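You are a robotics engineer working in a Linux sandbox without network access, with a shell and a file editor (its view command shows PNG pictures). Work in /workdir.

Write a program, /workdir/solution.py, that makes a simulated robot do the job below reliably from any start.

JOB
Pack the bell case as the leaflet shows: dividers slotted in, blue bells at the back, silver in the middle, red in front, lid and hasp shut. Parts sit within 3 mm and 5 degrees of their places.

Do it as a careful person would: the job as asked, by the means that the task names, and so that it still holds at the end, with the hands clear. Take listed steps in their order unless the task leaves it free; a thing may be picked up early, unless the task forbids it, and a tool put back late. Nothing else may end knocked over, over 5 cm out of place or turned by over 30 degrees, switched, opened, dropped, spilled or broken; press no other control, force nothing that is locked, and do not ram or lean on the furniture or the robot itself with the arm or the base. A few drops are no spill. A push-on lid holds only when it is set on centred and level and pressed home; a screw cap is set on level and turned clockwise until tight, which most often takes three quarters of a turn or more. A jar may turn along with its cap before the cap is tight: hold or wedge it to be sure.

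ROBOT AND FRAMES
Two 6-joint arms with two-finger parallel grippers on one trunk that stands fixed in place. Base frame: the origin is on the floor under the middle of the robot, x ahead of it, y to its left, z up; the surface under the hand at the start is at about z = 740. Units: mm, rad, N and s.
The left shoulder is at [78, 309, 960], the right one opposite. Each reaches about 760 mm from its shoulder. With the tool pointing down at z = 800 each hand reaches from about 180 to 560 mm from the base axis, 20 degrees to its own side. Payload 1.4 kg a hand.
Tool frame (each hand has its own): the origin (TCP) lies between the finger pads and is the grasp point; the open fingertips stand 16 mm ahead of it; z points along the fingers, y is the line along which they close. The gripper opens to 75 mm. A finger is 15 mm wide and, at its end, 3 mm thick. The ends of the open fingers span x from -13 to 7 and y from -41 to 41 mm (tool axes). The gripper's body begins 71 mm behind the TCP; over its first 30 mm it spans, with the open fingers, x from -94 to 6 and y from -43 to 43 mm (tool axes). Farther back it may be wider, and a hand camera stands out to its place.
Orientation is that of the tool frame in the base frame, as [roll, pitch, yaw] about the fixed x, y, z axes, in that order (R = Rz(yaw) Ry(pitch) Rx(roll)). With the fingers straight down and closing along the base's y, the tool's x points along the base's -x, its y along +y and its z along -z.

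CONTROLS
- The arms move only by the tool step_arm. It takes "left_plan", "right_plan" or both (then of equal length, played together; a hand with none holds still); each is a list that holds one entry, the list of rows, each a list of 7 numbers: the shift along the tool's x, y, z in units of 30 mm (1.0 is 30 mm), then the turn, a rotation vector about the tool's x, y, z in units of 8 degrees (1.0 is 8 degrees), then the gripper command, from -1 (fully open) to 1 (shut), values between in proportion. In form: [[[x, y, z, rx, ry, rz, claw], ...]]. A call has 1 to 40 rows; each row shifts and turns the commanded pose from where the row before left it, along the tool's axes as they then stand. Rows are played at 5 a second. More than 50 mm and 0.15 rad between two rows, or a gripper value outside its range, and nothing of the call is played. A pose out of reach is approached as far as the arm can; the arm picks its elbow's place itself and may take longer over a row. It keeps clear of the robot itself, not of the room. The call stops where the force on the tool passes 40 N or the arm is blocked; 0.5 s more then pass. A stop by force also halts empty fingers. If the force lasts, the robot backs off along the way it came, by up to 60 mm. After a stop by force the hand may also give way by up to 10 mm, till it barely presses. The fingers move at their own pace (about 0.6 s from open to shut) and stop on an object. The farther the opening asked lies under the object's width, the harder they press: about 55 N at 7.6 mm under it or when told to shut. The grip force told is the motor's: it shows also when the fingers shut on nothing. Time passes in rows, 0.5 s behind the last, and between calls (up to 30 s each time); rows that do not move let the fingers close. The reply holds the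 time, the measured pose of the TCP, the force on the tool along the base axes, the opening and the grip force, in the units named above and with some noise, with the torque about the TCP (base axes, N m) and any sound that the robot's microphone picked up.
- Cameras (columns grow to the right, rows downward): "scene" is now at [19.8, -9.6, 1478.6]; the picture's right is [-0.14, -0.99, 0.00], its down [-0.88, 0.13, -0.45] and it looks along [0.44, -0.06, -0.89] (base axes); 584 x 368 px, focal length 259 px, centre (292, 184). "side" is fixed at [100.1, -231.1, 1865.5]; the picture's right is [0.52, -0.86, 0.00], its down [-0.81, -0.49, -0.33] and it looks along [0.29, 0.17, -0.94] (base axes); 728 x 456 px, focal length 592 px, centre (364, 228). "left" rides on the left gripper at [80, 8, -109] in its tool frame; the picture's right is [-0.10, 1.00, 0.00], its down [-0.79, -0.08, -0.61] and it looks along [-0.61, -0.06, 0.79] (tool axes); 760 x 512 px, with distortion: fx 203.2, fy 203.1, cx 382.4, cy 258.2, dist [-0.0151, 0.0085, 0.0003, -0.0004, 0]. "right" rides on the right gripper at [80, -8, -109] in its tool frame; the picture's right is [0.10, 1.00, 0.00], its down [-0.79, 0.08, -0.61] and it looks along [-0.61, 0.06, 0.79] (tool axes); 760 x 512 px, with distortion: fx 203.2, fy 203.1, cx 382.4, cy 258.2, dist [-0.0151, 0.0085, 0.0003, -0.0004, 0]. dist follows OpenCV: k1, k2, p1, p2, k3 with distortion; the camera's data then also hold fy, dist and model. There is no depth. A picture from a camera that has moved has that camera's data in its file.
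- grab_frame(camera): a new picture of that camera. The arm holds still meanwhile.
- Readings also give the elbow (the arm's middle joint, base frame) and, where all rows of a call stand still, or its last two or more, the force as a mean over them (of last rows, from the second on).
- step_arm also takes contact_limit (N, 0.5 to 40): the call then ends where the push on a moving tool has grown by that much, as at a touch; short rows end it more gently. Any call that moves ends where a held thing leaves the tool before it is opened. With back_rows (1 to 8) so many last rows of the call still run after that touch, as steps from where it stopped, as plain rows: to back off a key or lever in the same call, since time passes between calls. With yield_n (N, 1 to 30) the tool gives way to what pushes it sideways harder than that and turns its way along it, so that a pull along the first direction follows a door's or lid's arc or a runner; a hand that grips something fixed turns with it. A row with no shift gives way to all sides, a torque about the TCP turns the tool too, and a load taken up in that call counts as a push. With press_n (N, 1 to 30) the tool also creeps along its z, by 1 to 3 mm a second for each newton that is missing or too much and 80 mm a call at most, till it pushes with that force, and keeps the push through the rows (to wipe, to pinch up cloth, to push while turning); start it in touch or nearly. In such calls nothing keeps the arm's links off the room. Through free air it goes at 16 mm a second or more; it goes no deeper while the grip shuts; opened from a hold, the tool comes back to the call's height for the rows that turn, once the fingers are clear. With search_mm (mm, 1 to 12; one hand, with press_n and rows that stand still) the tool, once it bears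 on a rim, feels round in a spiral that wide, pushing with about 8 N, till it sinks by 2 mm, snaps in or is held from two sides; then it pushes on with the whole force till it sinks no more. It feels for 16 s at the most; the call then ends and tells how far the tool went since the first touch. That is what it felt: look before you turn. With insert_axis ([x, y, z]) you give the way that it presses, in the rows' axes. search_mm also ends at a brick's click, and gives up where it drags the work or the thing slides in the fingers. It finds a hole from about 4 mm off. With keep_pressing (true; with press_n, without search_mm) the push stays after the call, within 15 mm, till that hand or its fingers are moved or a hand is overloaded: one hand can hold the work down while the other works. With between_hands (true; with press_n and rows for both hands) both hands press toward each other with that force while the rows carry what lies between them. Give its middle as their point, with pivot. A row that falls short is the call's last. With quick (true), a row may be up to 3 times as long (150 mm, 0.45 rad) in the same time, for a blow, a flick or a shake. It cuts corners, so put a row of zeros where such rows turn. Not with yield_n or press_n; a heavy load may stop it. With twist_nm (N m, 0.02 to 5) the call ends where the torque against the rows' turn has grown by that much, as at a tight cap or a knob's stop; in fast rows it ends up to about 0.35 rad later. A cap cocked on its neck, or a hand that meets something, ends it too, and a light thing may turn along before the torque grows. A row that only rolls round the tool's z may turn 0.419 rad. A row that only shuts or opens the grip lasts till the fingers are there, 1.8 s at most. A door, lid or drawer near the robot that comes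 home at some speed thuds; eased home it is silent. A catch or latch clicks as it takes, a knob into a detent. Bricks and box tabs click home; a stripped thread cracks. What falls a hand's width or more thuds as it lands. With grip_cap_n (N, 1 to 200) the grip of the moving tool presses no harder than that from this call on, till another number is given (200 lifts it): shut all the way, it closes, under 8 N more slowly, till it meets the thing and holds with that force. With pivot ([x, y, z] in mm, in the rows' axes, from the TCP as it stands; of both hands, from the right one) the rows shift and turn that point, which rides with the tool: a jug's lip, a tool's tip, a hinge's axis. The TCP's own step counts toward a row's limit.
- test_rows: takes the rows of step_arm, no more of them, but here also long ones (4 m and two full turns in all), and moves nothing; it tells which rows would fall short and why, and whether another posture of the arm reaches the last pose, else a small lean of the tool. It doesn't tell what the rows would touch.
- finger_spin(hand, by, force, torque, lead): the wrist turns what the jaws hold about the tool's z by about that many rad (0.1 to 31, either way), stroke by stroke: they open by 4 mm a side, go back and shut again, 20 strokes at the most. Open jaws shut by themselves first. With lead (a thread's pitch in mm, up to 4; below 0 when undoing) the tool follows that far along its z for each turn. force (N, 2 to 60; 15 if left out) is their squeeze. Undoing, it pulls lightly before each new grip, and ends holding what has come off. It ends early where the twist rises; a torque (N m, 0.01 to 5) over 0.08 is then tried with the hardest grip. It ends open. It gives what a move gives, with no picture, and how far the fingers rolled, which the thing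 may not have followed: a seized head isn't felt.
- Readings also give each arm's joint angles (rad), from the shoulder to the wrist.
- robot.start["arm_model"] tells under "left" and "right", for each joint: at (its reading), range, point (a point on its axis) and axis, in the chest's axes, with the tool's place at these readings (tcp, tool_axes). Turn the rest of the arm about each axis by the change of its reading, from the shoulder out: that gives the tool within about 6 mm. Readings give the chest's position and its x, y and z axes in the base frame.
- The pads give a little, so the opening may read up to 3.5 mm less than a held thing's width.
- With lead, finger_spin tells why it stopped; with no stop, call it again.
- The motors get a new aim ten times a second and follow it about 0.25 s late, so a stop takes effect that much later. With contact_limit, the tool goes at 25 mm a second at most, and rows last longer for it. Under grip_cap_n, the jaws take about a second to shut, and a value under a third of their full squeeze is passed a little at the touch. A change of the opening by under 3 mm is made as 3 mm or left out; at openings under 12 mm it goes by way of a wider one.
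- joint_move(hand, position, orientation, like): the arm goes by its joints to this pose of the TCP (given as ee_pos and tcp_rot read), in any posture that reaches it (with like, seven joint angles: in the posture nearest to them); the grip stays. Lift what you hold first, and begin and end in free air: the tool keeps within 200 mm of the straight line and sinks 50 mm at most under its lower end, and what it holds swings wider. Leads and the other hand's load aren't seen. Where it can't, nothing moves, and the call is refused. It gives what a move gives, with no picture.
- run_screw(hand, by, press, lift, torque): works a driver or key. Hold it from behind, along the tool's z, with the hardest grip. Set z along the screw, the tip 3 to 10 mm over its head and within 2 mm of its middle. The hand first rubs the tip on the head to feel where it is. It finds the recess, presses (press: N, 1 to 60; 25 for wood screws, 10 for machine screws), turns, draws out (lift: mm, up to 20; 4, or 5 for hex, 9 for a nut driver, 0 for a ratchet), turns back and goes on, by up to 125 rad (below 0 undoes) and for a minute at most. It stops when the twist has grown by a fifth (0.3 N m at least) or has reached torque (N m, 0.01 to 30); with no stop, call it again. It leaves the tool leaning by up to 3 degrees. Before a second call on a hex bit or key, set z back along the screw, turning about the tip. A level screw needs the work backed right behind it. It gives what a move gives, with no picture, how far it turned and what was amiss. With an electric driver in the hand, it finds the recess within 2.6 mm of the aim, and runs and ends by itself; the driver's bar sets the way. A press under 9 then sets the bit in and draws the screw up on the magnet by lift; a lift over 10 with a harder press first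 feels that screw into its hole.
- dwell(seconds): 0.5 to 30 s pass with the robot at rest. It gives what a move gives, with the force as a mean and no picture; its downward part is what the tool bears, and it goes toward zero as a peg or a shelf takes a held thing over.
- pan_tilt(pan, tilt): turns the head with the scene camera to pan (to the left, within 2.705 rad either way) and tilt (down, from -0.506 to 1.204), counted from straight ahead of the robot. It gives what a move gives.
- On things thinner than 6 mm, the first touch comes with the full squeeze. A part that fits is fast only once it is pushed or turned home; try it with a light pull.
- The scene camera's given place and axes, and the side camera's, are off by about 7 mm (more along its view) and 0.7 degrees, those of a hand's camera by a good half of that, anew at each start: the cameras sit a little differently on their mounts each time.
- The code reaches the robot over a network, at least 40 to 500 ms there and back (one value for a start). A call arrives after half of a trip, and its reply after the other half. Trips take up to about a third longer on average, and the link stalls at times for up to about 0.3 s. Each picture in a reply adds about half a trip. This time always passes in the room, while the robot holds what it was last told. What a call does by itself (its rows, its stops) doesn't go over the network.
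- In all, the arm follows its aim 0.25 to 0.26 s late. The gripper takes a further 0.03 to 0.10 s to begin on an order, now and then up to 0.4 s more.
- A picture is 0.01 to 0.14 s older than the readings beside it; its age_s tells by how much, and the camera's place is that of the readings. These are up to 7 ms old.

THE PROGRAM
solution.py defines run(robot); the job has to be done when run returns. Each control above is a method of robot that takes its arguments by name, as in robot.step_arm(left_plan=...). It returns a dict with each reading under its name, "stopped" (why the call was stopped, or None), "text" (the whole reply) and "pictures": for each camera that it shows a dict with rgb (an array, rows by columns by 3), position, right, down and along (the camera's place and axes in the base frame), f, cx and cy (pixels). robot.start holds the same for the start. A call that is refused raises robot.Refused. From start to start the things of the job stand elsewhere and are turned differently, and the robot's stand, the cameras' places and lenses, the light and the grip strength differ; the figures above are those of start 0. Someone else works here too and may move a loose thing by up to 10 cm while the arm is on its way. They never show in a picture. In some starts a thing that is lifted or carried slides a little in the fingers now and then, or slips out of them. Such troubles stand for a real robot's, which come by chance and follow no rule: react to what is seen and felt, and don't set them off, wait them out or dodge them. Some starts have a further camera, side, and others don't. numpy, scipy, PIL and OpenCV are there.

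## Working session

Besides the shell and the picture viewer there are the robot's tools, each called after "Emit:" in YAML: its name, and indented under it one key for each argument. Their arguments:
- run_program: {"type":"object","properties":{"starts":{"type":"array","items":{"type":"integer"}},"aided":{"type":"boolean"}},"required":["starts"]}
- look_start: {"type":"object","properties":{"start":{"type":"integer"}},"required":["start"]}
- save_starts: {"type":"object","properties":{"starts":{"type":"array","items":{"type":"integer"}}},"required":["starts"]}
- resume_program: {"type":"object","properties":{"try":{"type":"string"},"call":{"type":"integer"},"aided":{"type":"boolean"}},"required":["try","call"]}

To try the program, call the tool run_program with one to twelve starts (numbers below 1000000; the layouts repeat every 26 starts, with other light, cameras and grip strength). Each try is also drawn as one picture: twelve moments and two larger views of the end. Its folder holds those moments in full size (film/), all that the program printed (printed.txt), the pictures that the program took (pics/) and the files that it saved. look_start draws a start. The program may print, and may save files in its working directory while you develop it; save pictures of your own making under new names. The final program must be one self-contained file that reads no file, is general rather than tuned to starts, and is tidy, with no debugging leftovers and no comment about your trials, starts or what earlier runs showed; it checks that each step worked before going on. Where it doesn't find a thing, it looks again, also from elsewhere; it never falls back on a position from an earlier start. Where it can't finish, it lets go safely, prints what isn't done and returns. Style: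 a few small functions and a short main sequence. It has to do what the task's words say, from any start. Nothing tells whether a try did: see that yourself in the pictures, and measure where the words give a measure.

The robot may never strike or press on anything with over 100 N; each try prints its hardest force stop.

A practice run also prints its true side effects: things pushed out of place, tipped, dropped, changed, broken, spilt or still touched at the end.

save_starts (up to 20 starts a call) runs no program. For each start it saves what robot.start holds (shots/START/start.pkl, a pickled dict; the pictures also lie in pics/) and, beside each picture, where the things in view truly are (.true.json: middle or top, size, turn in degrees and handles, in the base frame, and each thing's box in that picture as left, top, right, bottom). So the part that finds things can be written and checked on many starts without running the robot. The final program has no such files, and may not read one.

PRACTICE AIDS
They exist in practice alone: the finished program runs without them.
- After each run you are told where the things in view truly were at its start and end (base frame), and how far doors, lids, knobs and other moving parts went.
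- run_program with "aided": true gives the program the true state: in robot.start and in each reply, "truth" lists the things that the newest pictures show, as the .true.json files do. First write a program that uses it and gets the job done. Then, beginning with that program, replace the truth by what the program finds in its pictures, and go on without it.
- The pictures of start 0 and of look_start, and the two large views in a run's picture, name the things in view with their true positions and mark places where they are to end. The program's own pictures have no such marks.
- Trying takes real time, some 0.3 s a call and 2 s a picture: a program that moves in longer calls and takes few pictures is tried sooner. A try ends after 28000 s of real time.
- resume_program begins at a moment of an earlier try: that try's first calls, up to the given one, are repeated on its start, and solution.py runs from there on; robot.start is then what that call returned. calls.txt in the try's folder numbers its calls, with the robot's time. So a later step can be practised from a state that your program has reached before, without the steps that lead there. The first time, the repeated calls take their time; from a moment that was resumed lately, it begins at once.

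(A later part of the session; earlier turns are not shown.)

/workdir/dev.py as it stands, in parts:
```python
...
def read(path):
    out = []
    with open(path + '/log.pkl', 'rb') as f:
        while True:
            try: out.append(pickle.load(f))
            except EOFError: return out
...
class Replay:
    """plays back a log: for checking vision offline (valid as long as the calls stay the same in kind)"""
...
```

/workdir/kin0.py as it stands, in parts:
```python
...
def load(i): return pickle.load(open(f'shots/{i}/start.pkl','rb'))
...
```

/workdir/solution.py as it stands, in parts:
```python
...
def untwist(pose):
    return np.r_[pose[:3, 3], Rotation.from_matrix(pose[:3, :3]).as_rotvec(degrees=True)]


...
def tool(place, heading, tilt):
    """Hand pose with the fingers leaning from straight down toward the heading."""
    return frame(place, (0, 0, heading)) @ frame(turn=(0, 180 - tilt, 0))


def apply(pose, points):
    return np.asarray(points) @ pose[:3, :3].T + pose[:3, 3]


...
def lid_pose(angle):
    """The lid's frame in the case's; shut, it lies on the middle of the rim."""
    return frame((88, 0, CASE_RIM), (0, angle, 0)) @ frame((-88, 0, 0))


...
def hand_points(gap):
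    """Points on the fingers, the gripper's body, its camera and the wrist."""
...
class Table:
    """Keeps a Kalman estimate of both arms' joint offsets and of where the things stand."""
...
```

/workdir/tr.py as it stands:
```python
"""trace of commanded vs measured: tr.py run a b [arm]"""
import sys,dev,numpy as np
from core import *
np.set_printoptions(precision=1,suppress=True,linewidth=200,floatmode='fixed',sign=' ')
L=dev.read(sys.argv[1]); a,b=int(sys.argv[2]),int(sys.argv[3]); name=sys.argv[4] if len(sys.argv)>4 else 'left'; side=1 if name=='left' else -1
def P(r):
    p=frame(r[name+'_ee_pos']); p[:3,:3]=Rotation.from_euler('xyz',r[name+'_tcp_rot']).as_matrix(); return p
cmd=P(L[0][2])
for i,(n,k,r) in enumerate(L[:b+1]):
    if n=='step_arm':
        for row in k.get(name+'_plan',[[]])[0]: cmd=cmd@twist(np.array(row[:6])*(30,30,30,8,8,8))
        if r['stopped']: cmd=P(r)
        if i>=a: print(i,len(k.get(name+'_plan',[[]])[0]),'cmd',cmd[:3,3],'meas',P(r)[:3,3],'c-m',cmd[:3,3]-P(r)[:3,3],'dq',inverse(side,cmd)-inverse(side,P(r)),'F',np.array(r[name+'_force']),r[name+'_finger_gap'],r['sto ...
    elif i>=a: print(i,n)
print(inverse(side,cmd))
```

```bash
cd /workdir && python3 tr.py runs/020_start21 366 416 right;  python3 tr.py runs/020_start21 366 416 left | tail -42
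```

```text
366 grab_frame
367 14 cmd [ 425.1 -170.2  913.3] meas [ 424.6 -169.7  916.0] c-m [ 0.5 -0.5 -2.7] dq [-0.3  0.3  0.3 -0.5 -0.4 -0.0] F [ 2.4  0.8  0.3] 26.9 
368 grab_frame
369 8 cmd [ 422.9 -173.3  842.1] meas [ 423.2 -172.3  848.4] c-m [-0.3 -1.0 -6.3] dq [-0.1  0.8  0.6 -1.2  0.2  0.2] F [-0.1 -0.5  1.4] 26.9 
370 grab_frame
371 10 cmd [ 421.9 -172.0  815.2] meas [ 421.2 -171.7  820.0] c-m [ 0.7 -0.3 -4.8] dq [-0.1  0.9  0.0 -0.7  0.1  0.3] F [ 0.8  0.3  0.9] 26.9 
372 4 cmd [ 422.8 -171.6  809.9] meas [ 422.1 -171.4  815.0] c-m [ 0.7 -0.2 -5.1] dq [-0.0  0.9  0.1 -1.0  0.2  0.3] F [ 0.9  0.1  1.7] 26.9 
373 3 cmd [ 423.1 -171.5  808.4] meas [ 422.2 -171.2  813.6] c-m [ 0.9 -0.3 -5.2] dq [-0.1  1.0 -0.0 -0.8  0.1  0.3] F [-0.2 -1.7  0.8] 26.9 
374 3 cmd [ 423.1 -171.5  808.4] meas [ 422.2 -171.0  813.3] c-m [ 0.9 -0.5 -4.9] dq [-0.1  1.0 -0.2 -0.5  0.0 -0.0] F [ 1.6 -0.8  0.2] 10.9 
375 12 cmd [ 424.2 -168.4  910.5] meas [ 418.5 -169.7  907.8] c-m [ 5.7  1.3  2.7] dq [-0.0  0.1 -0.4 -0.9  0.1 -0.1] F [ 0.4 -1.3 -2.2] 10.9 
376 3 cmd [ 422.8 -168.9  914.2] meas [ 417.8 -170.0  912.3] c-m [ 5.0  1.1  1.9] dq [-0.1  0.4 -0.7 -0.5  0.1 -0.0] F [ 0.2  0.4 -1.6] 10.9 
377 12 cmd [ 412.0   58.6  905.1] meas [ 408.4   57.2  905.4] c-m [ 3.6  1.4 -0.3] dq [-0.1  0.8 -1.3  0.3  0.3  0.2] F [-2.4 -3.8 -1.1] 10.9 
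378 3 cmd [ 414.1   57.7  914.0] meas [ 410.0   57.2  910.8] c-m [ 4.1  0.5  3.2] dq [-0.3 -0.1 -0.4 -0.3  0.1 -0.1] F [-2.0 -1.8 -1.6] 10.9 
379 grab_frame
380 6 cmd [ 412.1   55.2  866.0] meas [ 408.1   53.8  871.2] c-m [ 4.0  1.4 -5.2] dq [-0.4  1.0 -0.6 -0.6 -0.7 -0.5] F [ 0.0  0.4  1.0] 10.9 
381 grab_frame
382 4 cmd [ 413.1   56.4  860.3] meas [ 409.7   54.9  864.3] c-m [ 3.4  1.5 -4.0] dq [-0.2  0.9 -0.7 -0.4 -0.2 -0.1] F [-0.6 -0.6  0.6] 10.9 
383 11 cmd [ 413.4   56.8  826.6] meas [ 410.1   54.9  831.2] c-m [ 3.3  1.9 -4.6] dq [-0.2  1.1 -0.9 -0.3 -0.2  0.0] F [-0.7  0.7  0.1] 10.9 
384 5 cmd [ 413.4   57.1  817.9] meas [ 409.7   55.7  824.8] c-m [ 3.7  1.4 -6.9] dq [-0.3  1.3 -0.6 -0.8 -0.2 -0.0] F [-2.8 -1.0  1.1] 10.9 
385 4 cmd [ 413.8   56.8  813.9] meas [ 411.2   57.3  821.1] c-m [ 2.6 -0.5 -7.2] dq [-0.3  1.2 -0.5 -0.4 -0.2 -0.0] F [-1.1  0.6  1.2] 10.9 
386 3 cmd [ 412.8   55.0  812.8] meas [ 411.4   57.7  818.5] c-m [ 1.4 -2.7 -5.7] dq [-0.4  0.7 -0.1 -0.1 -0.2  0.0] F [ 1.7  3.1  0.3] 10.9 
387 3 cmd [ 411.4   52.7  813.5] meas [ 411.0   57.0  817.2] c-m [ 0.4 -4.3 -3.7] dq [-0.4  0.5 -0.2  0.7 -0.1  0.4] F [ 0.8  3.9  0.6] 10.9 
388 3 cmd [ 410.2   50.8  815.2] meas [ 409.9   55.4  817.6] c-m [ 0.3 -4.6 -2.4] dq [-0.4  0.3 -0.2  0.9 -0.1  0.3] F [ 1.4  3.5 -0.2] 10.9 
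389 3 cmd [ 409.7   50.0  816.5] meas [ 409.6   54.3  817.4] c-m [ 0.1 -4.3 -0.9] dq [-0.4  0.1 -0.1  0.9 -0.1  0.3] F [ 2.4  2.5 -0.7] 10.9 
390 3 cmd [ 409.6   50.2  818.1] meas [ 407.9   52.4  817.6] c-m [ 1.7 -2.2  0.5] dq [-0.3  0.1 -0.4  0.6  0.0  0.3] F [ 1.3  3.3 -1.5] 10.9 
391 3 cmd [ 411.1   52.1  819.5] meas [ 407.1   49.6  818.3] c-m [ 4.0  2.5  1.2] dq [-0.2  0.5 -1.1  0.1  0.0  0.4] F [-1.4 -1.9 -0.9] 10.9 
392 grab_frame
393 4 cmd [ 413.3   57.1  820.4] meas [ 408.5   52.8  821.9] c-m [ 4.8  4.3 -1.5] dq [-0.1  1.1 -1.5 -0.2  0.1  0.3] F [-3.0 -4.0  0.3] 10.9 
394 3 cmd [ 414.9   59.4  818.6] meas [ 408.7   54.2  821.3] c-m [ 6.2  5.2 -2.7] dq [-0.1  1.2 -1.3 -0.9  0.1  0.0] F [-4.1 -4.5  0.4] 10.9 
395 3 cmd [ 416.7   61.0  817.3] meas [ 410.3   56.9  819.8] c-m [ 6.4  4.1 -2.5] dq [-0.2  1.1 -1.2 -0.8 -0.0 -0.1] F [-2.8 -2.2 -0.3] 10.9 
396 3 cmd [ 417.3   60.5  817.2] meas [ 411.2   57.2  819.4] c-m [ 6.1  3.3 -2.2] dq [-0.3  1.0 -1.2 -0.6 -0.0 -0.1] F [-3.2 -1.8 -0.1] 10.9 
397 3 cmd [ 417.1   59.6  817.3] meas [ 411.9   58.0  819.8] c-m [ 5.2  1.6 -2.5] dq [-0.3  0.8 -0.8 -0.6 -0.0 -0.0] F [-1.9 -0.8 -0.7] 10.9 
398 3 cmd [ 416.2   58.0  817.1] meas [ 412.5   58.1  819.1] c-m [ 3.7 -0.1 -2.0] dq [-0.3  0.5 -0.3 -0.5 -0.1 -0.2] F [ 0.2  1.4 -0.1] 10.9 
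399 3 cmd [ 414.7   56.1  817.4] meas [ 412.8   58.0  817.8] c-m [ 1.9 -1.9 -0.4] dq [-0.3  0.0 -0.0 -0.0 -0.0  0.0] F [ 3.6  3.7 -0.1] 10.9 
400 3 cmd [ 412.8   54.1  818.7] meas [ 412.7   58.1  817.8] c-m [ 0.1 -4.0  0.9] dq [-0.3 -0.2  0.0  0.8  0.1  0.3] F [ 3.2  5.0 -1.3] 10.9 
401 3 cmd [ 410.8   51.7  819.9] meas [ 409.2   56.1  818.4] c-m [ 1.6 -4.4  1.5] dq [-0.3 -0.2 -0.1  0.8  0.5  0.5] F [ 5.0  5.1 -1.3] 10.9 
402 grab_frame
403 3 cmd [ 412.3   51.9  821.2] meas [ 408.6   54.6  817.9] c-m [ 3.7 -2.7  3.3] dq [-0.4  0.0 -0.8  1.0  0.4  0.4] F [-0.4  0.8 -2.4] 10.9 
404 3 cmd [ 413.8   52.3  822.8] meas [ 407.7   51.2  818.5] c-m [ 6.1  1.1  4.3] dq [-0.3  0.2 -1.2  0.3  0.4  0.4] F [-1.9 -0.5 -3.1] 10.9 
405 4 cmd [ 416.4   55.8  824.1] meas [ 408.0   51.5  822.6] c-m [ 8.4  4.3  1.5] dq [-0.2  0.7 -1.3 -0.9  0.5  0.1] F [-3.6 -3.1 -1.2] 10.9 
406 4 cmd [ 419.3   59.5  822.4] meas [ 410.2   54.3  822.5] c-m [ 9.1  5.2 -0.1] dq [-0.3  0.7 -0.8 -1.8  0.3 -0.2] F [-3.8 -3.8  0.7] 10.9 
407 3 cmd [ 420.8   61.3  820.7] meas [ 413.5   58.0  822.0] c-m [ 7.3  3.3 -1.3] dq [-0.3  0.8 -0.9 -1.1  0.3 -0.2] F [-3.4 -2.9  0.3] 10.9 
408 3 cmd [ 419.5   59.9  819.5] meas [ 415.6   60.5  820.5] c-m [ 3.9 -0.6 -1.0] dq [-0.3  0.5 -0.5 -0.2  0.4 -0.1] F [ 0.2  1.9 -0.5] 10.9 
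409 4 cmd [ 416.0   55.9  819.2] meas [ 413.8   58.3  818.0] c-m [ 2.2 -2.4  1.2] dq [-0.3 -0.2  0.1  0.0  0.3  0.1] F [ 2.7  3.6 -0.1] 10.9 
410 3 cmd [ 413.8   53.6  820.8] meas [ 413.7   58.4  818.4] c-m [ 0.1 -4.8  2.4] dq [-0.2 -0.5  0.2  0.9  0.5  0.4] F [ 4.3  4.7 -1.9] 10.9 
411 4 cmd [ 411.3   50.8  822.1] meas [ 411.2   57.4  819.9] c-m [ 0.1 -6.6  2.2] dq [-0.3 -0.7  0.6  0.7  0.7  0.6] F [ 2.8  4.2 -1.6] 10.9 
412 grab_frame
413 3 cmd [ 411.3   50.8  822.1] meas [ 408.6   55.2  819.7] c-m [ 2.7 -4.4  2.4] dq [-0.5 -0.7  0.7 -0.2  0.4  0.3] F [ 1.5  1.7 -0.9] 24.0 
414 11 cmd [ 412.4   57.6  919.2] meas [ 409.6   56.0  916.6] c-m [ 2.8  1.6  2.6] dq [-0.1  0.3 -1.0  0.2 -0.1  0.0] F [-0.6  0.6 -1.3] 24.0 
415 grab_frame
416 3 cmd [ 413.0   58.3  911.5] meas [ 412.0   56.8  913.2] c-m [ 1.0  1.5 -1.7] dq [ 0.1  0.5 -0.4 -0.1  0.3  0.4] F [ 1.9  1.7  0.5] 26.9 
[  48.8   42.6   62.4   55.0  110.3   42.0]
376 0 cmd [ 232.3  478.6  957.7] meas [ 235.1  477.0  958.8] c-m [-2.8  1.6 -1.1] dq [-0.7  0.1  0.2 -0.0 -0.1 -0.6] F [-0.4  0.2  0.2] 26.6 
377 0 cmd [ 232.3  478.6  957.7] meas [ 235.1  477.0  958.8] c-m [-2.8  1.6 -1.1] dq [-0.7  0.1  0.2 -0.0 -0.1 -0.6] F [-0.4  0.1  0.0] 26.6 
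378 0 cmd [ 232.3  478.6  957.7] meas [ 235.1  477.0  958.8] c-m [-2.8  1.6 -1.1] dq [-0.7  0.1  0.2 -0.0 -0.1 -0.6] F [-0.1  0.6  0.6] 26.6 
379 grab_frame
380 0 cmd [ 232.3  478.6  957.7] meas [ 235.1  477.0  958.7] c-m [-2.8  1.6 -1.0] dq [-0.7  0.0  0.2  0.0 -0.1 -0.6] F [-1.0 -1.0 -0.3] 26.6 
381 grab_frame
382 0 cmd [ 232.3  478.6  957.7] meas [ 235.1  477.0  958.7] c-m [-2.8  1.6 -1.0] dq [-0.7  0.0  0.2  0.0 -0.1 -0.6] F [ 0.6  0.1 -0.4] 26.6 
383 0 cmd [ 232.3  478.6  957.7] meas [ 235.1  477.0  958.7] c-m [-2.8  1.6 -1.0] dq [-0.7 -0.0  0.3 -0.1 -0.1 -0.7] F [-0.7 -0.4 -0.6] 26.6 
384 0 cmd [ 232.3  478.6  957.7] meas [ 235.1  477.0  958.7] c-m [-2.8  1.6 -1.0] dq [-0.7 -0.0  0.3 -0.1 -0.1 -0.7] F [-1.7 -0.7  0.0] 26.6 
385 0 cmd [ 232.3  478.6  957.7] meas [ 235.1  477.0  958.7] c-m [-2.8  1.6 -1.0] dq [-0.7 -0.0  0.3 -0.1 -0.1 -0.7] F [-0.4  0.2 -0.3] 26.6 
386 0 cmd [ 232.3  478.6  957.7] meas [ 235.1  477.0  958.7] c-m [-2.8  1.6 -1.0] dq [-0.7 -0.0  0.3 -0.1 -0.1 -0.7] F [-0.5 -0.3  0.2] 26.6 
387 0 cmd [ 232.3  478.6  957.7] meas [ 235.1  477.0  958.7] c-m [-2.8  1.6 -1.0] dq [-0.7 -0.0  0.3 -0.1 -0.1 -0.7] F [-0.2 -0.9  0.0] 26.6 
388 0 cmd [ 232.3  478.6  957.7] meas [ 235.1  477.0  958.7] c-m [-2.8  1.6 -1.0] dq [-0.7 -0.0  0.3 -0.1 -0.1 -0.7] F [ 0.8  0.0 -0.2] 26.6 
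389 0 cmd [ 232.3  478.6  957.7] meas [ 235.1  477.0  958.7] c-m [-2.8  1.6 -1.0] dq [-0.7 -0.0  0.3 -0.1 -0.1 -0.7] F [-0.3 -0.2  0.0] 26.6 
390 0 cmd [ 232.3  478.6  957.7] meas [ 235.1  477.0  958.7] c-m [-2.8  1.6 -1.0] dq [-0.7 -0.0  0.3 -0.1 -0.1 -0.7] F [-0.5 -0.5 -0.6] 26.6 
391 0 cmd [ 232.3  478.6  957.7] meas [ 235.1  477.0  958.7] c-m [-2.8  1.6 -1.0] dq [-0.7 -0.0  0.3 -0.1 -0.1 -0.7] F [ 0.7 -0.7  1.0] 26.6 
392 grab_frame
393 0 cmd [ 232.3  478.6  957.7] meas [ 235.1  477.0  958.7] c-m [-2.8  1.6 -1.0] dq [-0.7 -0.0  0.3 -0.1 -0.1 -0.7] F [ 0.8  0.5 -0.2] 26.6 
394 0 cmd [ 232.3  478.6  957.7] meas [ 235.1  477.0  958.7] c-m [-2.8  1.6 -1.0] dq [-0.7 -0.0  0.3 -0.1 -0.1 -0.7] F [ 0.6 -0.2  0.5] 26.6 
395 0 cmd [ 232.3  478.6  957.7] meas [ 235.1  477.0  958.7] c-m [-2.8  1.6 -1.0] dq [-0.7 -0.0  0.3 -0.1 -0.1 -0.7] F [-1.1  0.2  0.4] 26.6 
396 0 cmd [ 232.3  478.6  957.7] meas [ 235.1  477.0  958.7] c-m [-2.8  1.6 -1.0] dq [-0.7 -0.0  0.3 -0.1 -0.1 -0.7] F [ 0.3 -0.1 -0.2] 26.6 
397 0 cmd [ 232.3  478.6  957.7] meas [ 235.1  477.0  958.7] c-m [-2.8  1.6 -1.0] dq [-0.7 -0.0  0.3 -0.1 -0.1 -0.7] F [ 0.4 -0.5 -0.4] 26.6 
398 0 cmd [ 232.3  478.6  957.7] meas [ 235.1  477.0  958.7] c-m [-2.8  1.6 -1.0] dq [-0.7 -0.0  0.3 -0.1 -0.1 -0.7] F [ 0.4 -0.1  0.0] 26.6 
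399 0 cmd [ 232.3  478.6  957.7] meas [ 235.0  477.0  958.7] c-m [-2.7  1.6 -1.0] dq [-0.7 -0.0  0.3 -0.1 -0.1 -0.7] F [-0.2 -0.3 -0.3] 26.6 
400 0 cmd [ 232.3  478.6  957.7] meas [ 235.0  477.0  958.7] c-m [-2.7  1.6 -1.0] dq [-0.7 -0.0  0.3 -0.1 -0.1 -0.7] F [ 0.1 -0.3  0.2] 26.6 
401 0 cmd [ 232.3  478.6  957.7] meas [ 235.0  477.0  958.7] c-m [-2.7  1.6 -1.0] dq [-0.7 -0.0  0.3 -0.1 -0.1 -0.7] F [-0.7  0.2  0.8] 26.6 
402 grab_frame
403 0 cmd [ 232.3  478.6  957.7] meas [ 235.0  477.0  958.7] c-m [-2.7  1.6 -1.0] dq [-0.7 -0.0  0.3 -0.1 -0.1 -0.7] F [-0.2 -0.5 -1.0] 26.6 
404 0 cmd [ 232.3  478.6  957.7] meas [ 235.0  477.0  958.7] c-m [-2.7  1.6 -1.0] dq [-0.7 -0.0  0.3 -0.1 -0.1 -0.7] F [ 0.1  0.6  0.1] 26.6 
405 0 cmd [ 232.3  478.6  957.7] meas [ 235.0  477.0  958.7] c-m [-2.7  1.6 -1.0] dq [-0.7 -0.0  0.3 -0.1 -0.1 -0.7] F [-0.5  0.6  0.2] 26.6 
406 0 cmd [ 232.3  478.6  957.7] meas [ 235.0  477.0  958.7] c-m [-2.7  1.6 -1.0] dq [-0.7 -0.0  0.3 -0.1 -0.1 -0.7] F [ 0.8 -0.3  0.2] 26.6 
407 0 cmd [ 232.3  478.6  957.7] meas [ 235.0  477.0  958.7] c-m [-2.7  1.6 -1.0] dq [-0.7 -0.0  0.3 -0.1 -0.1 -0.7] F [ 0.8  0.1 -0.5] 26.6 
408 0 cmd [ 232.3  478.6  957.7] meas [ 235.0  477.0  958.7] c-m [-2.7  1.6 -1.0] dq [-0.7 -0.0  0.3 -0.1 -0.1 -0.7] F [-0.3 -0.2 -0.7] 26.6 
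409 0 cmd [ 232.3  478.6  957.7] meas [ 235.0  477.0  958.7] c-m [-2.7  1.6 -1.0] dq [-0.7 -0.0  0.3 -0.1 -0.1 -0.7] F [-0.6 -1.1 -0.6] 26.6 
410 0 cmd [ 232.3  478.6  957.7] meas [ 235.0  477.0  958.7] c-m [-2.7  1.6 -1.0] dq [-0.7 -0.0  0.3 -0.1 -0.1 -0.7] F [-0.4 -0.1 -0.4] 26.6 
411 0 cmd [ 232.3  478.6  957.7] meas [ 235.0  477.0  958.7] c-m [-2.7  1.6 -1.0] dq [-0.7 -0.0  0.3 -0.1 -0.1 -0.7] F [ 0.4  0.1 -0.1] 26.6 
412 grab_frame
413 0 cmd [ 232.3  478.6  957.7] meas [ 235.0  477.0  958.7] c-m [-2.7  1.6 -1.0] dq [-0.7 -0.0  0.3 -0.1 -0.1 -0.7] F [ 0.2 -0.4  0.3] 26.6 
414 0 cmd [ 232.3  478.6  957.7] meas [ 235.0  477.0  958.7] c-m [-2.7  1.6 -1.0] dq [-0.7 -0.0  0.3 -0.1 -0.1 -0.7] F [ 1.1 -0.7  0.3] 26.6 
415 grab_frame
416 0 cmd [ 232.3  478.6  957.7] meas [ 235.0  477.0  958.7] c-m [-2.7  1.6 -1.0] dq [-0.7 -0.0  0.3 -0.1 -0.1 -0.7] F [ 0.5 -0.1  0.2] 26.6 
[-40.4   3.8 105.9  71.6  89.4 -36.0]
```

```bash
cd /workdir && cat ov.py | head -40; ls runs/020_start9/pics | sed -n 40,60p; ls runs/020_start9/film
```

```text
"""replays a run with core.py and draws the fitted edges: ov.py rundir call,call,... [crop] [scale]"""
import sys,dev,core,ba,numpy as np,cv2,importlib.util
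d=sys.argv[1]; want=[int(x) for x in sys.argv[2].split(',')]; crop=tuple(map(int,sys.argv[3].split(','))) if len(sys.argv)>3 else (200,60,560,330); sc=int(sys.argv[4]) if len(sys.argv)>4 else 2
sp=importlib.util.spec_from_file_location('sol',d+'/solution.py'); S=importlib.util.module_from_spec(sp); sp.loader.exec_module(S)
R=dev.Replay(d); ims={}; of=S.fit
def fit(view,shape,pose_at,size,blocks,*a,**k):
    x,q=of(view,shape,pose_at,size,blocks,*a,**k)
    if R.n in want:
        T=pose_at(x); e,own=shape(S.apply(S.inv(T),view.pose[:3,3])); P=S.apply(T,e[:,0]); P=P[view.shows(P,S.placed(T,own)+list(blocks))]
        class V: rgb=next(iter(R.L[R.n][2]['pictures'].values()))['rgb']
        first=R.n not in ims
        ims[R.n]=ba.overlay(V,view.pixels(P),None,sc,(0,255,0) if first else (0,255,255),ims.get(R.n),1.4)
    return x,q
S.fit=fit
def note(*w):
    if R.n>max(want): raise IndexError
S.note=note
R._last={"text":"","left_force":0,"right_force":0}
try: S._run(R)
except IndexError: pass
ba.save('v/a.png',[ims[n][crop[1]*sc:crop[3]*sc,crop[0]*sc:crop[2]*sc] for n in want if n in ims],2 if len(want)<5 else 3)
083_left.png
103_left.json
103_left.png
106_left.json
106_left.png
110_left.json
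110_left.png
112_left.json
112_left.png
120_left.json
120_left.png
124_left.json
124_left.png
126_left.json
126_left.png
134_left.json
134_left.png
140_left.json
140_left.png
144_left.json
144_left.png
00_0s.png
01_36s.png
02_91s.png
03_139s.png
04_200s.png
05_283s.png
06_439s.png
07_589s.png
08_728s.png
09_851s.png
10_1052s.png
11_1182s.png
```

```bash
cd /workdir && python3 ov.py runs/020_start9 175,185,195,198 120,20,640,380 2
```

```text
(no output)
```

View /workdir/v/a.png

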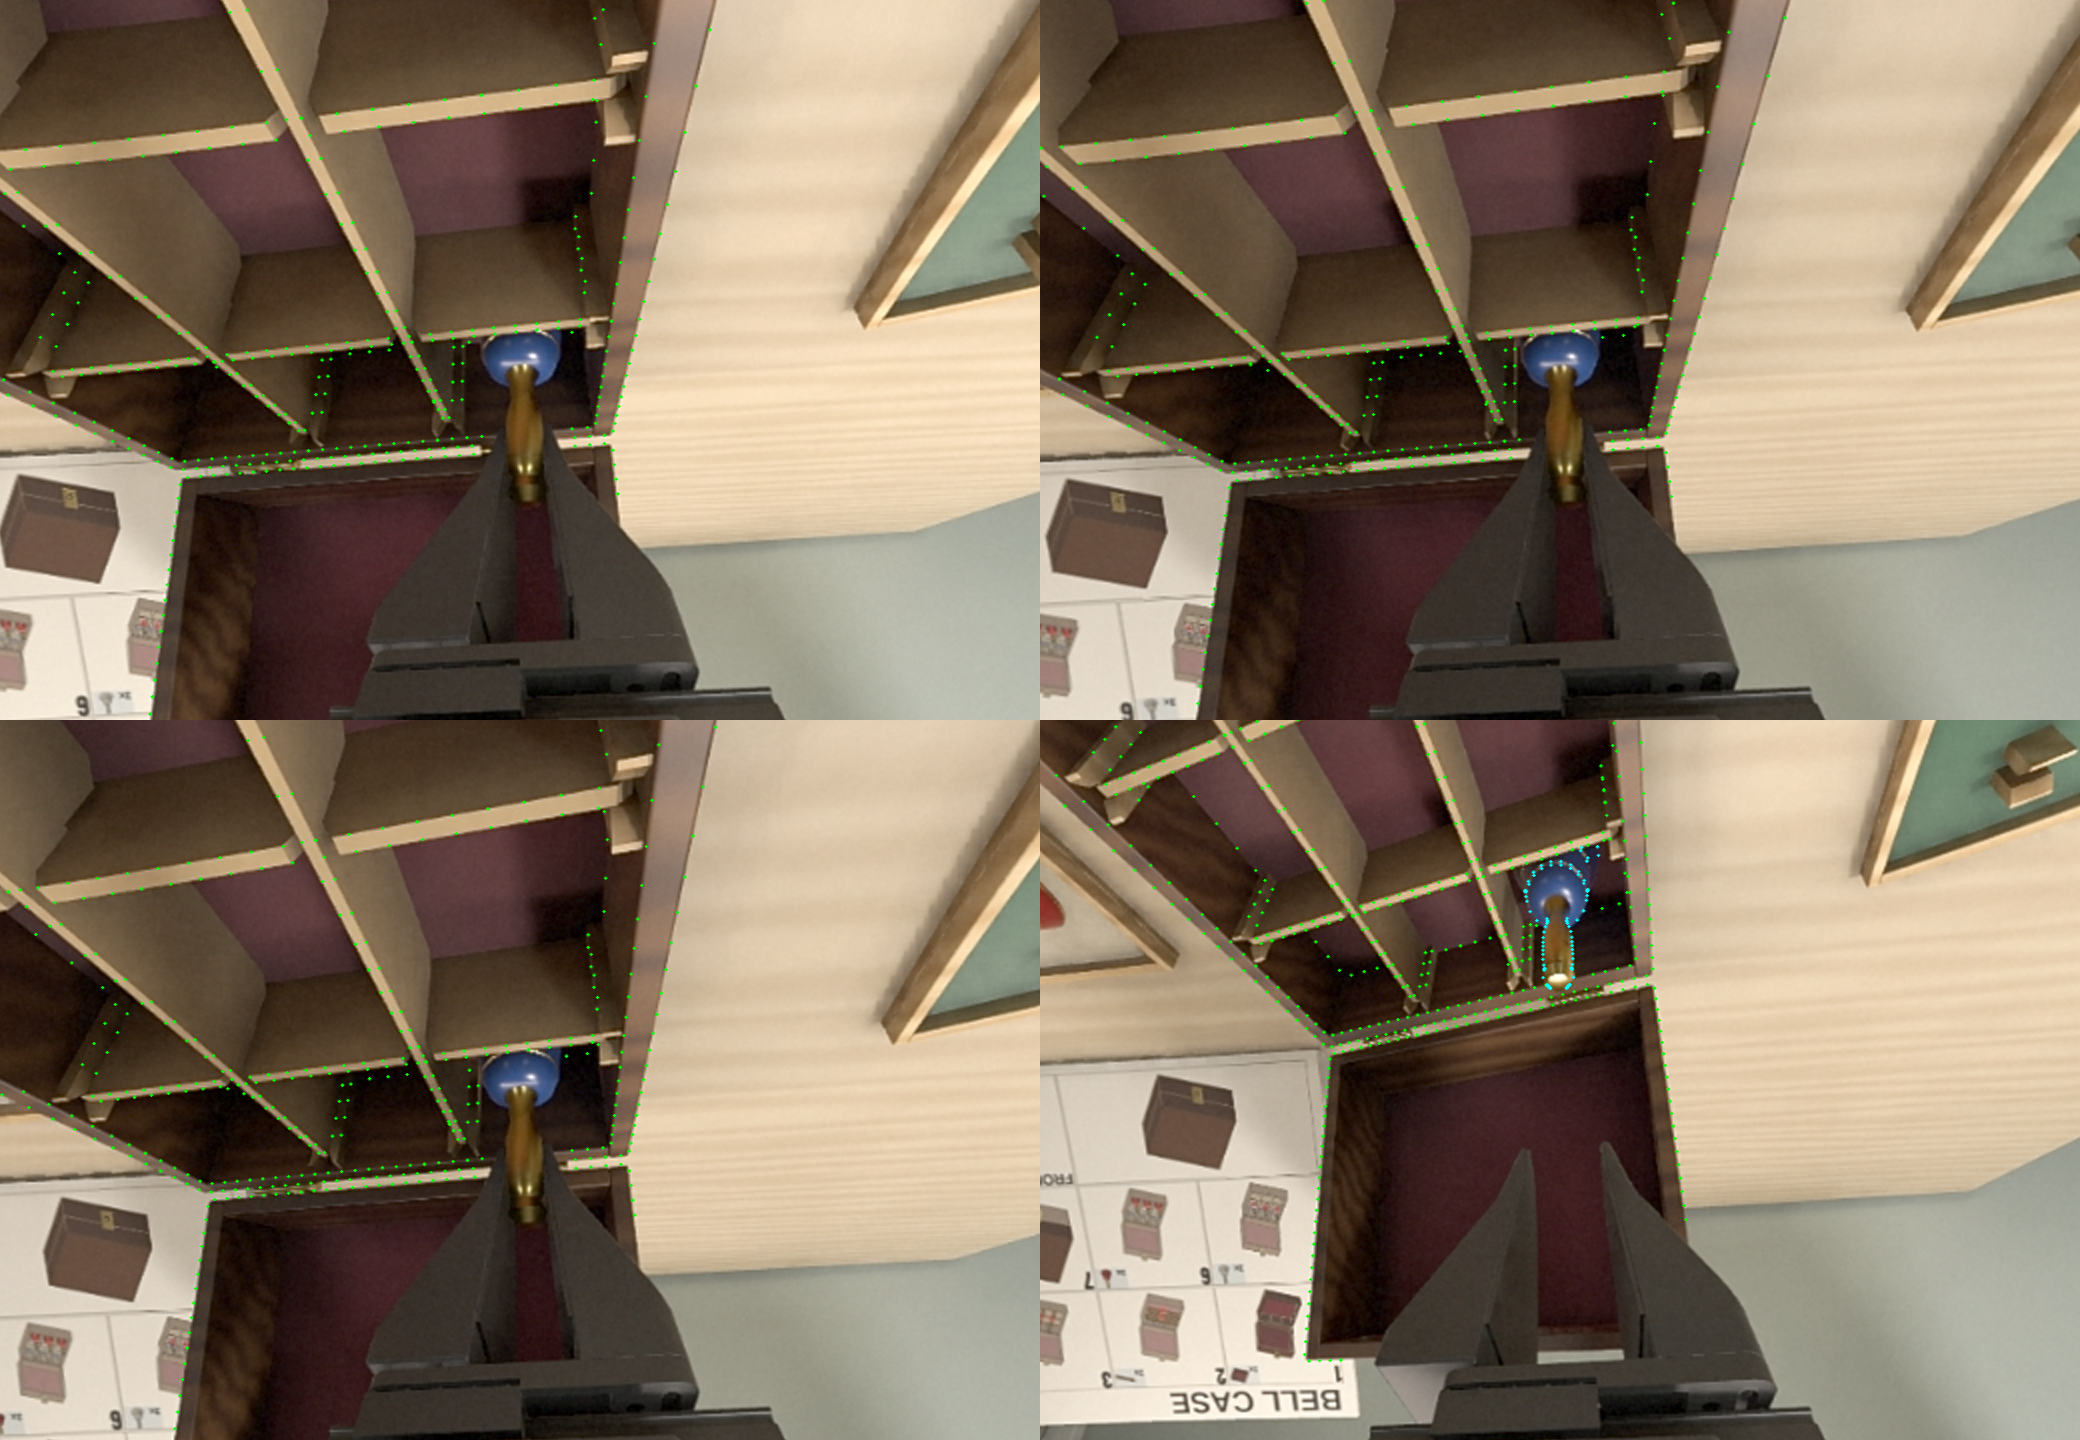

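```bash
cd /workdir && cat > at.py <<'E'
"""replays a run up to a call and returns (module, table)"""
import sys,dev,numpy as np,importlib.util,io,contextlib
def at(d,n,src=None):
    sp=importlib.util.spec_from_file_location('sol',src or d+'/solution.py'); S=importlib.util.module_from_spec(sp); sp.loader.exec_module(S)
    R=dev.Replay(d); R._last={'text':'','left_force':0,'right_force':0}; T=[]
    oi=S.Table.__init__
    def ni(s,r): oi(s,r); T.append(s)
    S.Table.__init__=ni
    def note(*w):
        if R.n>=n and w[0]!='look': raise IndexError
    S.note=note
    try:
        with contextlib.redirect_stdout(io.StringIO()): (getattr(S,'_run',None) or S.run)(R)
    except IndexError: pass
    return S,T[0],R
E
python3 - <<'E'
from at import *
np.set_printoptions(precision=1,suppress=True,linewidth=200,floatmode='fixed',sign=' ')
S,tb,R=at('runs/020_start9',195)
print(R.n)
a=tb.left; H=S.inv(tb.case.pose)@a.pose
print(H[:3,3], 'heading',np.degrees(np.arctan2(H[1,2],H[0,2])),'tilt',np.degrees(np.arccos(-H[2,2])), S.Rotation.from_matrix((H@S.tool((0,0,0),0,0))[:3,:3]).as_euler('ZYX',True))
print('bell',S.untwist(H@a.load.local))
Lp=S.inv(S.lid_pose(100))@H
P=S.hand_points(11)
for p,q,c in zip(P,S.apply(Lp,P),S.apply(H,P)): 
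    if q[2]>-35: print(p,q,c)
print([t for t in R.L[195][2]['truth'] if 'lid' in t['name'] or t['name']=='bell case'])
print([t for t in R.L[198][2]['truth'] if 'lid' in t['name'] or t['name']=='bell case'])
E
```

```text
195
[ 54.0  56.1  80.7] heading -4.31853472956442 tilt 28.096740953399376 [ -1.8 -28.1  -1.2]
bell [51.6 55.7 10.7 -0.6  1.2 -2.4]
[  6.0   8.5  16.0] [ 85.9  64.2 -32.3] [ 56.5  64.2  63.6]
[-5.0  8.5 16.0] [ 79.2  63.8 -23.6] [ 66.2  63.8  68.8]
[-32.0  10.5 -12.0] [ 40.5  66.1 -19.6] [  77.0   66.1  106.2]
[-64.0  15.5 -50.0] [ -9.1  71.5 -17.6] [  87.6   71.5  154.7]
[ 6.0 -8.5 16.0] [ 85.8  47.2 -33.0] [ 55.8  47.2  63.9]
[-5.0 -8.5 16.0] [ 79.0  46.9 -24.4] [ 65.5  46.9  69.1]
[-32.0 -10.5 -12.0] [ 40.3  45.1 -20.5] [  76.1   45.1  106.6]
[-64.0 -15.5 -50.0] [ -9.4  40.6 -18.9] [  86.3   40.6  155.2]
[-94.0 -43.0 -71.0] [-44.8  13.0  -9.4] [ 101.7   13.0  188.4]
[ -94.0  -43.0 -101.0] [-68.4  14.1 -27.9] [  87.7   14.1  214.8]
[-94.0   0.0 -71.0] [-44.3  56.0  -7.6] [ 103.5   56.0  187.6]
[ -94.0    0.0 -101.0] [-67.9  57.0 -26.0] [  89.4   57.0  214.1]
[-94.0  43.0 -71.0] [-43.8  98.9  -5.7] [ 105.3   98.9  186.8]
[ -94.0   43.0 -101.0] [-67.4 100.0 -24.1] [  91.2  100.0  213.3]
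[{'name': 'bell case', 'centre': [424.0, 152.0, 768.0], 'size': [189.0, 179.0, 56.0], 'yaw': -89.0, 'tilt': 0, 'foot_top_z': [740.0, 796.0]}, {'name': 'bell case lid', 'centre': [562.0, 155.0, 877.0], 'handles': [[566.0, 105.0, 963.0]], 'moves': 'turns', 'axis': [-0.02, 1.0, 0.0], 'pivot': [515.0, 154.0, 796.0], 'now': 100.0, 'shut_open': [0.0, 100.0]}]
[{'name': 'bell case', 'centre': [434.0, 147.0, 768.0], 'size': [189.0, 179.0, 56.0], 'yaw': -83.0, 'tilt': 0, 'foot_top_z': [740.0, 796.0]}, {'name': 'bell case lid', 'centre': [571.0, 164.0, 877.0], 'handles': [[581.0, 115.0, 963.0]], 'moves': 'turns', 'axis': [-0.13, 0.99, 0.0], 'pivot': [525.0, 158.0, 796.0], 'now': 100.0, 'shut_open': [0.0, 100.0]}]
```

```bash
cd /workdir && python3 - <<'E'
import dev,numpy as np
L=dev.read('runs/020_start9')
last=None
for i in list(range(165,200))+list(range(212,246)):
    n,k,r=L[i]; T=r.get('truth',[])
    s=[]
    for t in T:
        if t['name']=='bell case': s.append((t['centre'],t['yaw'],t['tilt']))
        if 'lid' in t['name']: s.append((t['handles'],t['now']))
        if t['name'].startswith('blue') and t['centre'][1]>100: s.append((t['centre'],t['tilt']))
    if s!=last: print(i,n,s, [x for x in r['text'].split('\n') if 'sound' in x or 'heard' in x])
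    last=s
print(L[196][2]['text'])
E
```

```text
165 step_arm [([423.0, 152.0, 768.0], -89.0, 0), ([473.0, 208.0, 886.0], 1), ([[565.0, 104.0, 963.0]], 100.0)] []
167 step_arm [([423.0, 152.0, 768.0], -89.0, 0), ([475.0, 212.0, 844.0], 1), ([[565.0, 104.0, 963.0]], 100.0)] []
169 step_arm [([423.0, 152.0, 768.0], -89.0, 0), ([476.0, 213.0, 838.0], 2), ([[565.0, 104.0, 963.0]], 100.0)] []
170 step_arm [([423.0, 152.0, 768.0], -89.0, 0), ([479.0, 213.0, 836.0], 1), ([[565.0, 104.0, 963.0]], 100.0)] []
171 step_arm [([423.0, 152.0, 768.0], -89.0, 0), ([480.0, 213.0, 808.0], 1), ([[566.0, 104.0, 963.0]], 100.0)] []
172 step_arm [([423.0, 152.0, 769.0], -89.0, 0), ([479.0, 213.0, 796.0], 1), ([[567.0, 104.0, 962.0]], 100.0)] []
173 step_arm [([423.0, 152.0, 769.0], -89.0, 1), ([478.0, 213.0, 794.0], 1), ([[567.0, 104.0, 962.0]], 100.0)] []
174 step_arm [([423.0, 152.0, 769.0], -89.0, 1), ([479.0, 214.0, 793.0], 1), ([[567.0, 104.0, 962.0]], 100.0)] []
176 step_arm [([423.0, 152.0, 769.0], -89.0, 1), ([478.0, 213.0, 791.0], 1), ([[567.0, 104.0, 962.0]], 100.0)] []
177 step_arm [([423.0, 152.0, 768.0], -89.0, 0), ([477.0, 213.0, 791.0], 2), ([[566.0, 104.0, 963.0]], 100.0)] []
178 step_arm [([423.0, 152.0, 768.0], -89.0, 0), ([476.0, 213.0, 791.0], 2), ([[566.0, 104.0, 963.0]], 100.0)] []
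179 step_arm [([423.0, 152.0, 768.0], -89.0, 0), ([475.0, 212.0, 792.0], 2), ([[565.0, 104.0, 963.0]], 100.0)] []
180 step_arm [([424.0, 152.0, 769.0], -89.0, 1), ([476.0, 211.0, 792.0], 3), ([[567.0, 104.0, 962.0]], 100.0)] []
181 step_arm [([423.0, 152.0, 768.0], -89.0, 0), ([481.0, 207.0, 793.0], 2), ([[565.0, 104.0, 963.0]], 99.9)] []
182 step_arm [([423.0, 152.0, 768.0], -89.0, 0), ([482.0, 207.0, 793.0], 2), ([[565.0, 104.0, 963.0]], 99.9)] []
183 step_arm [([423.0, 152.0, 768.0], -89.0, 0), ([479.0, 208.0, 791.0], 2), ([[565.0, 104.0, 963.0]], 99.9)] []
184 step_arm [([423.0, 152.0, 768.0], -89.0, 0), ([479.0, 208.0, 792.0], 2), ([[565.0, 104.0, 963.0]], 99.9)] []
187 step_arm [([423.0, 152.0, 768.0], -89.0, 0), ([479.0, 208.0, 793.0], 2), ([[565.0, 104.0, 963.0]], 100.0)] []
188 step_arm [([423.0, 152.0, 768.0], -89.0, 0), ([479.0, 209.0, 793.0], 2), ([[565.0, 104.0, 963.0]], 100.0)] []
189 step_arm [([423.0, 152.0, 768.0], -89.0, 0), ([478.0, 209.0, 793.0], 2), ([[565.0, 104.0, 963.0]], 100.0)] []
190 step_arm [([424.0, 152.0, 768.0], -89.0, 0), ([478.0, 208.0, 793.0], 2), ([[565.0, 104.0, 963.0]], 100.0)] []
192 step_arm [([424.0, 152.0, 768.0], -89.0, 0), ([479.0, 209.0, 793.0], 2), ([[566.0, 104.0, 963.0]], 100.0)] []
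193 step_arm [([424.0, 152.0, 768.0], -89.0, 0), ([479.0, 209.0, 793.0], 2), ([[566.0, 105.0, 963.0]], 100.0)] []
196 step_arm [([434.0, 147.0, 768.0], -83.0, 0), ([481.0, 208.0, 790.0], 0), ([[581.0, 115.0, 963.0]], 100.0)] []
212 step_arm [([434.0, 147.0, 768.0], -83.0, 0), ([479.0, 209.0, 888.0], 1), ([[581.0, 115.0, 963.0]], 100.0)] []
214 step_arm [([434.0, 147.0, 768.0], -83.0, 0), ([480.0, 212.0, 843.0], 1), ([[581.0, 115.0, 963.0]], 100.0)] []
216 step_arm [([434.0, 147.0, 768.0], -83.0, 0), ([482.0, 212.0, 839.0], 1), ([[581.0, 115.0, 963.0]], 100.0)] []
217 step_arm [([434.0, 147.0, 768.0], -83.0, 0), ([482.0, 212.0, 806.0], 2), ([[581.0, 115.0, 963.0]], 100.0)] []
218 step_arm [([435.0, 147.0, 769.0], -83.0, 1), ([486.0, 211.0, 798.0], 1), ([[583.0, 115.0, 962.0]], 100.0)] []
219 step_arm [([434.0, 147.0, 768.0], -83.0, 0), ([480.0, 210.0, 792.0], 2), ([[581.0, 115.0, 963.0]], 100.0)] []
220 step_arm [([434.0, 147.0, 768.0], -83.0, 0), ([480.0, 211.0, 791.0], 2), ([[581.0, 115.0, 963.0]], 100.0)] []
221 step_arm [([435.0, 147.0, 768.0], -83.0, 0), ([480.0, 211.0, 791.0], 2), ([[581.0, 115.0, 963.0]], 100.0)] []
222 step_arm [([435.0, 147.0, 769.0], -83.0, 1), ([480.0, 211.0, 791.0], 3), ([[583.0, 115.0, 962.0]], 100.0)] []
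223 step_arm [([435.0, 147.0, 770.0], -83.0, 1), ([481.0, 211.0, 792.0], 3), ([[585.0, 115.0, 962.0]], 100.0)] []
224 step_arm [([435.0, 147.0, 770.0], -83.0, 1), ([482.0, 211.0, 792.0], 3), ([[585.0, 115.0, 962.0]], 100.0)] []
225 step_arm [([435.0, 147.0, 770.0], -83.0, 1), ([482.0, 210.0, 792.0], 3), ([[585.0, 115.0, 962.0]], 100.0)] []
227 step_arm [([435.0, 147.0, 768.0], -83.0, 0), ([486.0, 209.0, 794.0], 3), ([[581.0, 115.0, 963.0]], 100.0)] []
228 step_arm [([435.0, 147.0, 768.0], -83.0, 0), ([487.0, 209.0, 794.0], 3), ([[581.0, 115.0, 963.0]], 100.0)] []
229 step_arm [([435.0, 147.0, 768.0], -83.0, 0), ([488.0, 209.0, 793.0], 2), ([[581.0, 115.0, 963.0]], 100.0)] []
230 step_arm [([435.0, 147.0, 768.0], -83.0, 0), ([486.0, 209.0, 794.0], 2), ([[581.0, 115.0, 963.0]], 100.0)] []
231 step_arm [([435.0, 147.0, 768.0], -83.0, 0), ([484.0, 210.0, 794.0], 2), ([[581.0, 116.0, 963.0]], 100.0)] []
232 step_arm [([435.0, 147.0, 768.0], -83.0, 0), ([483.0, 210.0, 794.0], 2), ([[581.0, 116.0, 963.0]], 100.0)] []
233 step_arm [([435.0, 147.0, 768.0], -83.0, 0), ([482.0, 210.0, 793.0], 2), ([[581.0, 116.0, 963.0]], 100.0)] []
235 step_arm [([435.0, 147.0, 768.0], -83.0, 0), ([482.0, 211.0, 793.0], 2), ([[581.0, 116.0, 963.0]], 100.0)] []
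237 step_arm [([435.0, 148.0, 768.0], -83.0, 0), ([482.0, 211.0, 793.0], 2), ([[581.0, 116.0, 963.0]], 100.0)] []
238 step_arm [([435.0, 147.0, 768.0], -82.0, 0), ([481.0, 211.0, 793.0], 2), ([[581.0, 116.0, 963.0]], 100.0)] []
239 step_arm [([435.0, 148.0, 768.0], -82.0, 0), ([481.0, 211.0, 794.0], 2), ([[581.0, 117.0, 963.0]], 100.0)] []
240 step_arm [([435.0, 147.0, 768.0], -82.0, 0), ([480.0, 211.0, 793.0], 2), ([[582.0, 117.0, 963.0]], 100.0)] []
241 step_arm [([439.0, 145.0, 768.0], -80.0, 0), ([481.0, 212.0, 793.0], 2), ([[588.0, 120.0, 963.0]], 100.0)] []
242 grab_frame [([440.0, 145.0, 768.0], -80.0, 0), ([481.0, 212.0, 793.0], 2), ([[588.0, 120.0, 963.0]], 100.0)] []
243 step_arm [([448.0, 141.0, 769.0], -76.0, 1), ([484.0, 211.0, 791.0], 2), ([[600.0, 127.0, 962.0]], 100.0)] []
244 step_arm [([447.0, 141.0, 768.0], -76.0, 0), ([484.0, 209.0, 790.0], 0), ([[596.0, 126.0, 963.0]], 100.0)] []
clock: 323.1
left_ee_pos: [483.6, 209.1, 823.3]
left_tcp_rot: [-3.134, 0.515, -3.14]
left_force: [2.3, -3.8, -1.6]
left_mean force: [2.48, -3.8, -0.81]
left_wrist_torque: [0.26, 0.12, -0.09]
left_finger_gap: 23.9
left_grip_force: 0.0
left_joint angles: [0.232, 0.489, 0.0, 1.904, 0.244, 1.677, 0.204]
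left_elbow: [200.0, 266.9, 1193.0]
right_ee_pos: [241.7, -480.7, 961.3]
right_tcp_rot: [3.126, 0.019, -3.136]
right_force: [0.0, 0.3, 0.0]
right_mean force: [-0.03, -0.06, 0.19]
right_wrist_torque: [0.0, -0.01, -0.02]
right_finger_gap: 75.0
right_grip_force: 0.1
right_joint angles: [-0.688, 0.063, 0.0, 1.833, 1.243, 1.546, -0.695]
right_elbow: [88.0, -323.0, 1222.9]
left joints allow a turn about the tool's z of: [2.269, -1.92]
chest position: [0.1, 0.1, 960.0]
chest axes: [[1.0, 0.0, 0.0], [0.0, 1.0, 0.0001], [0.0, -0.0001, 1.0]]
head pan, tilt: [0.101, 1.082]
```

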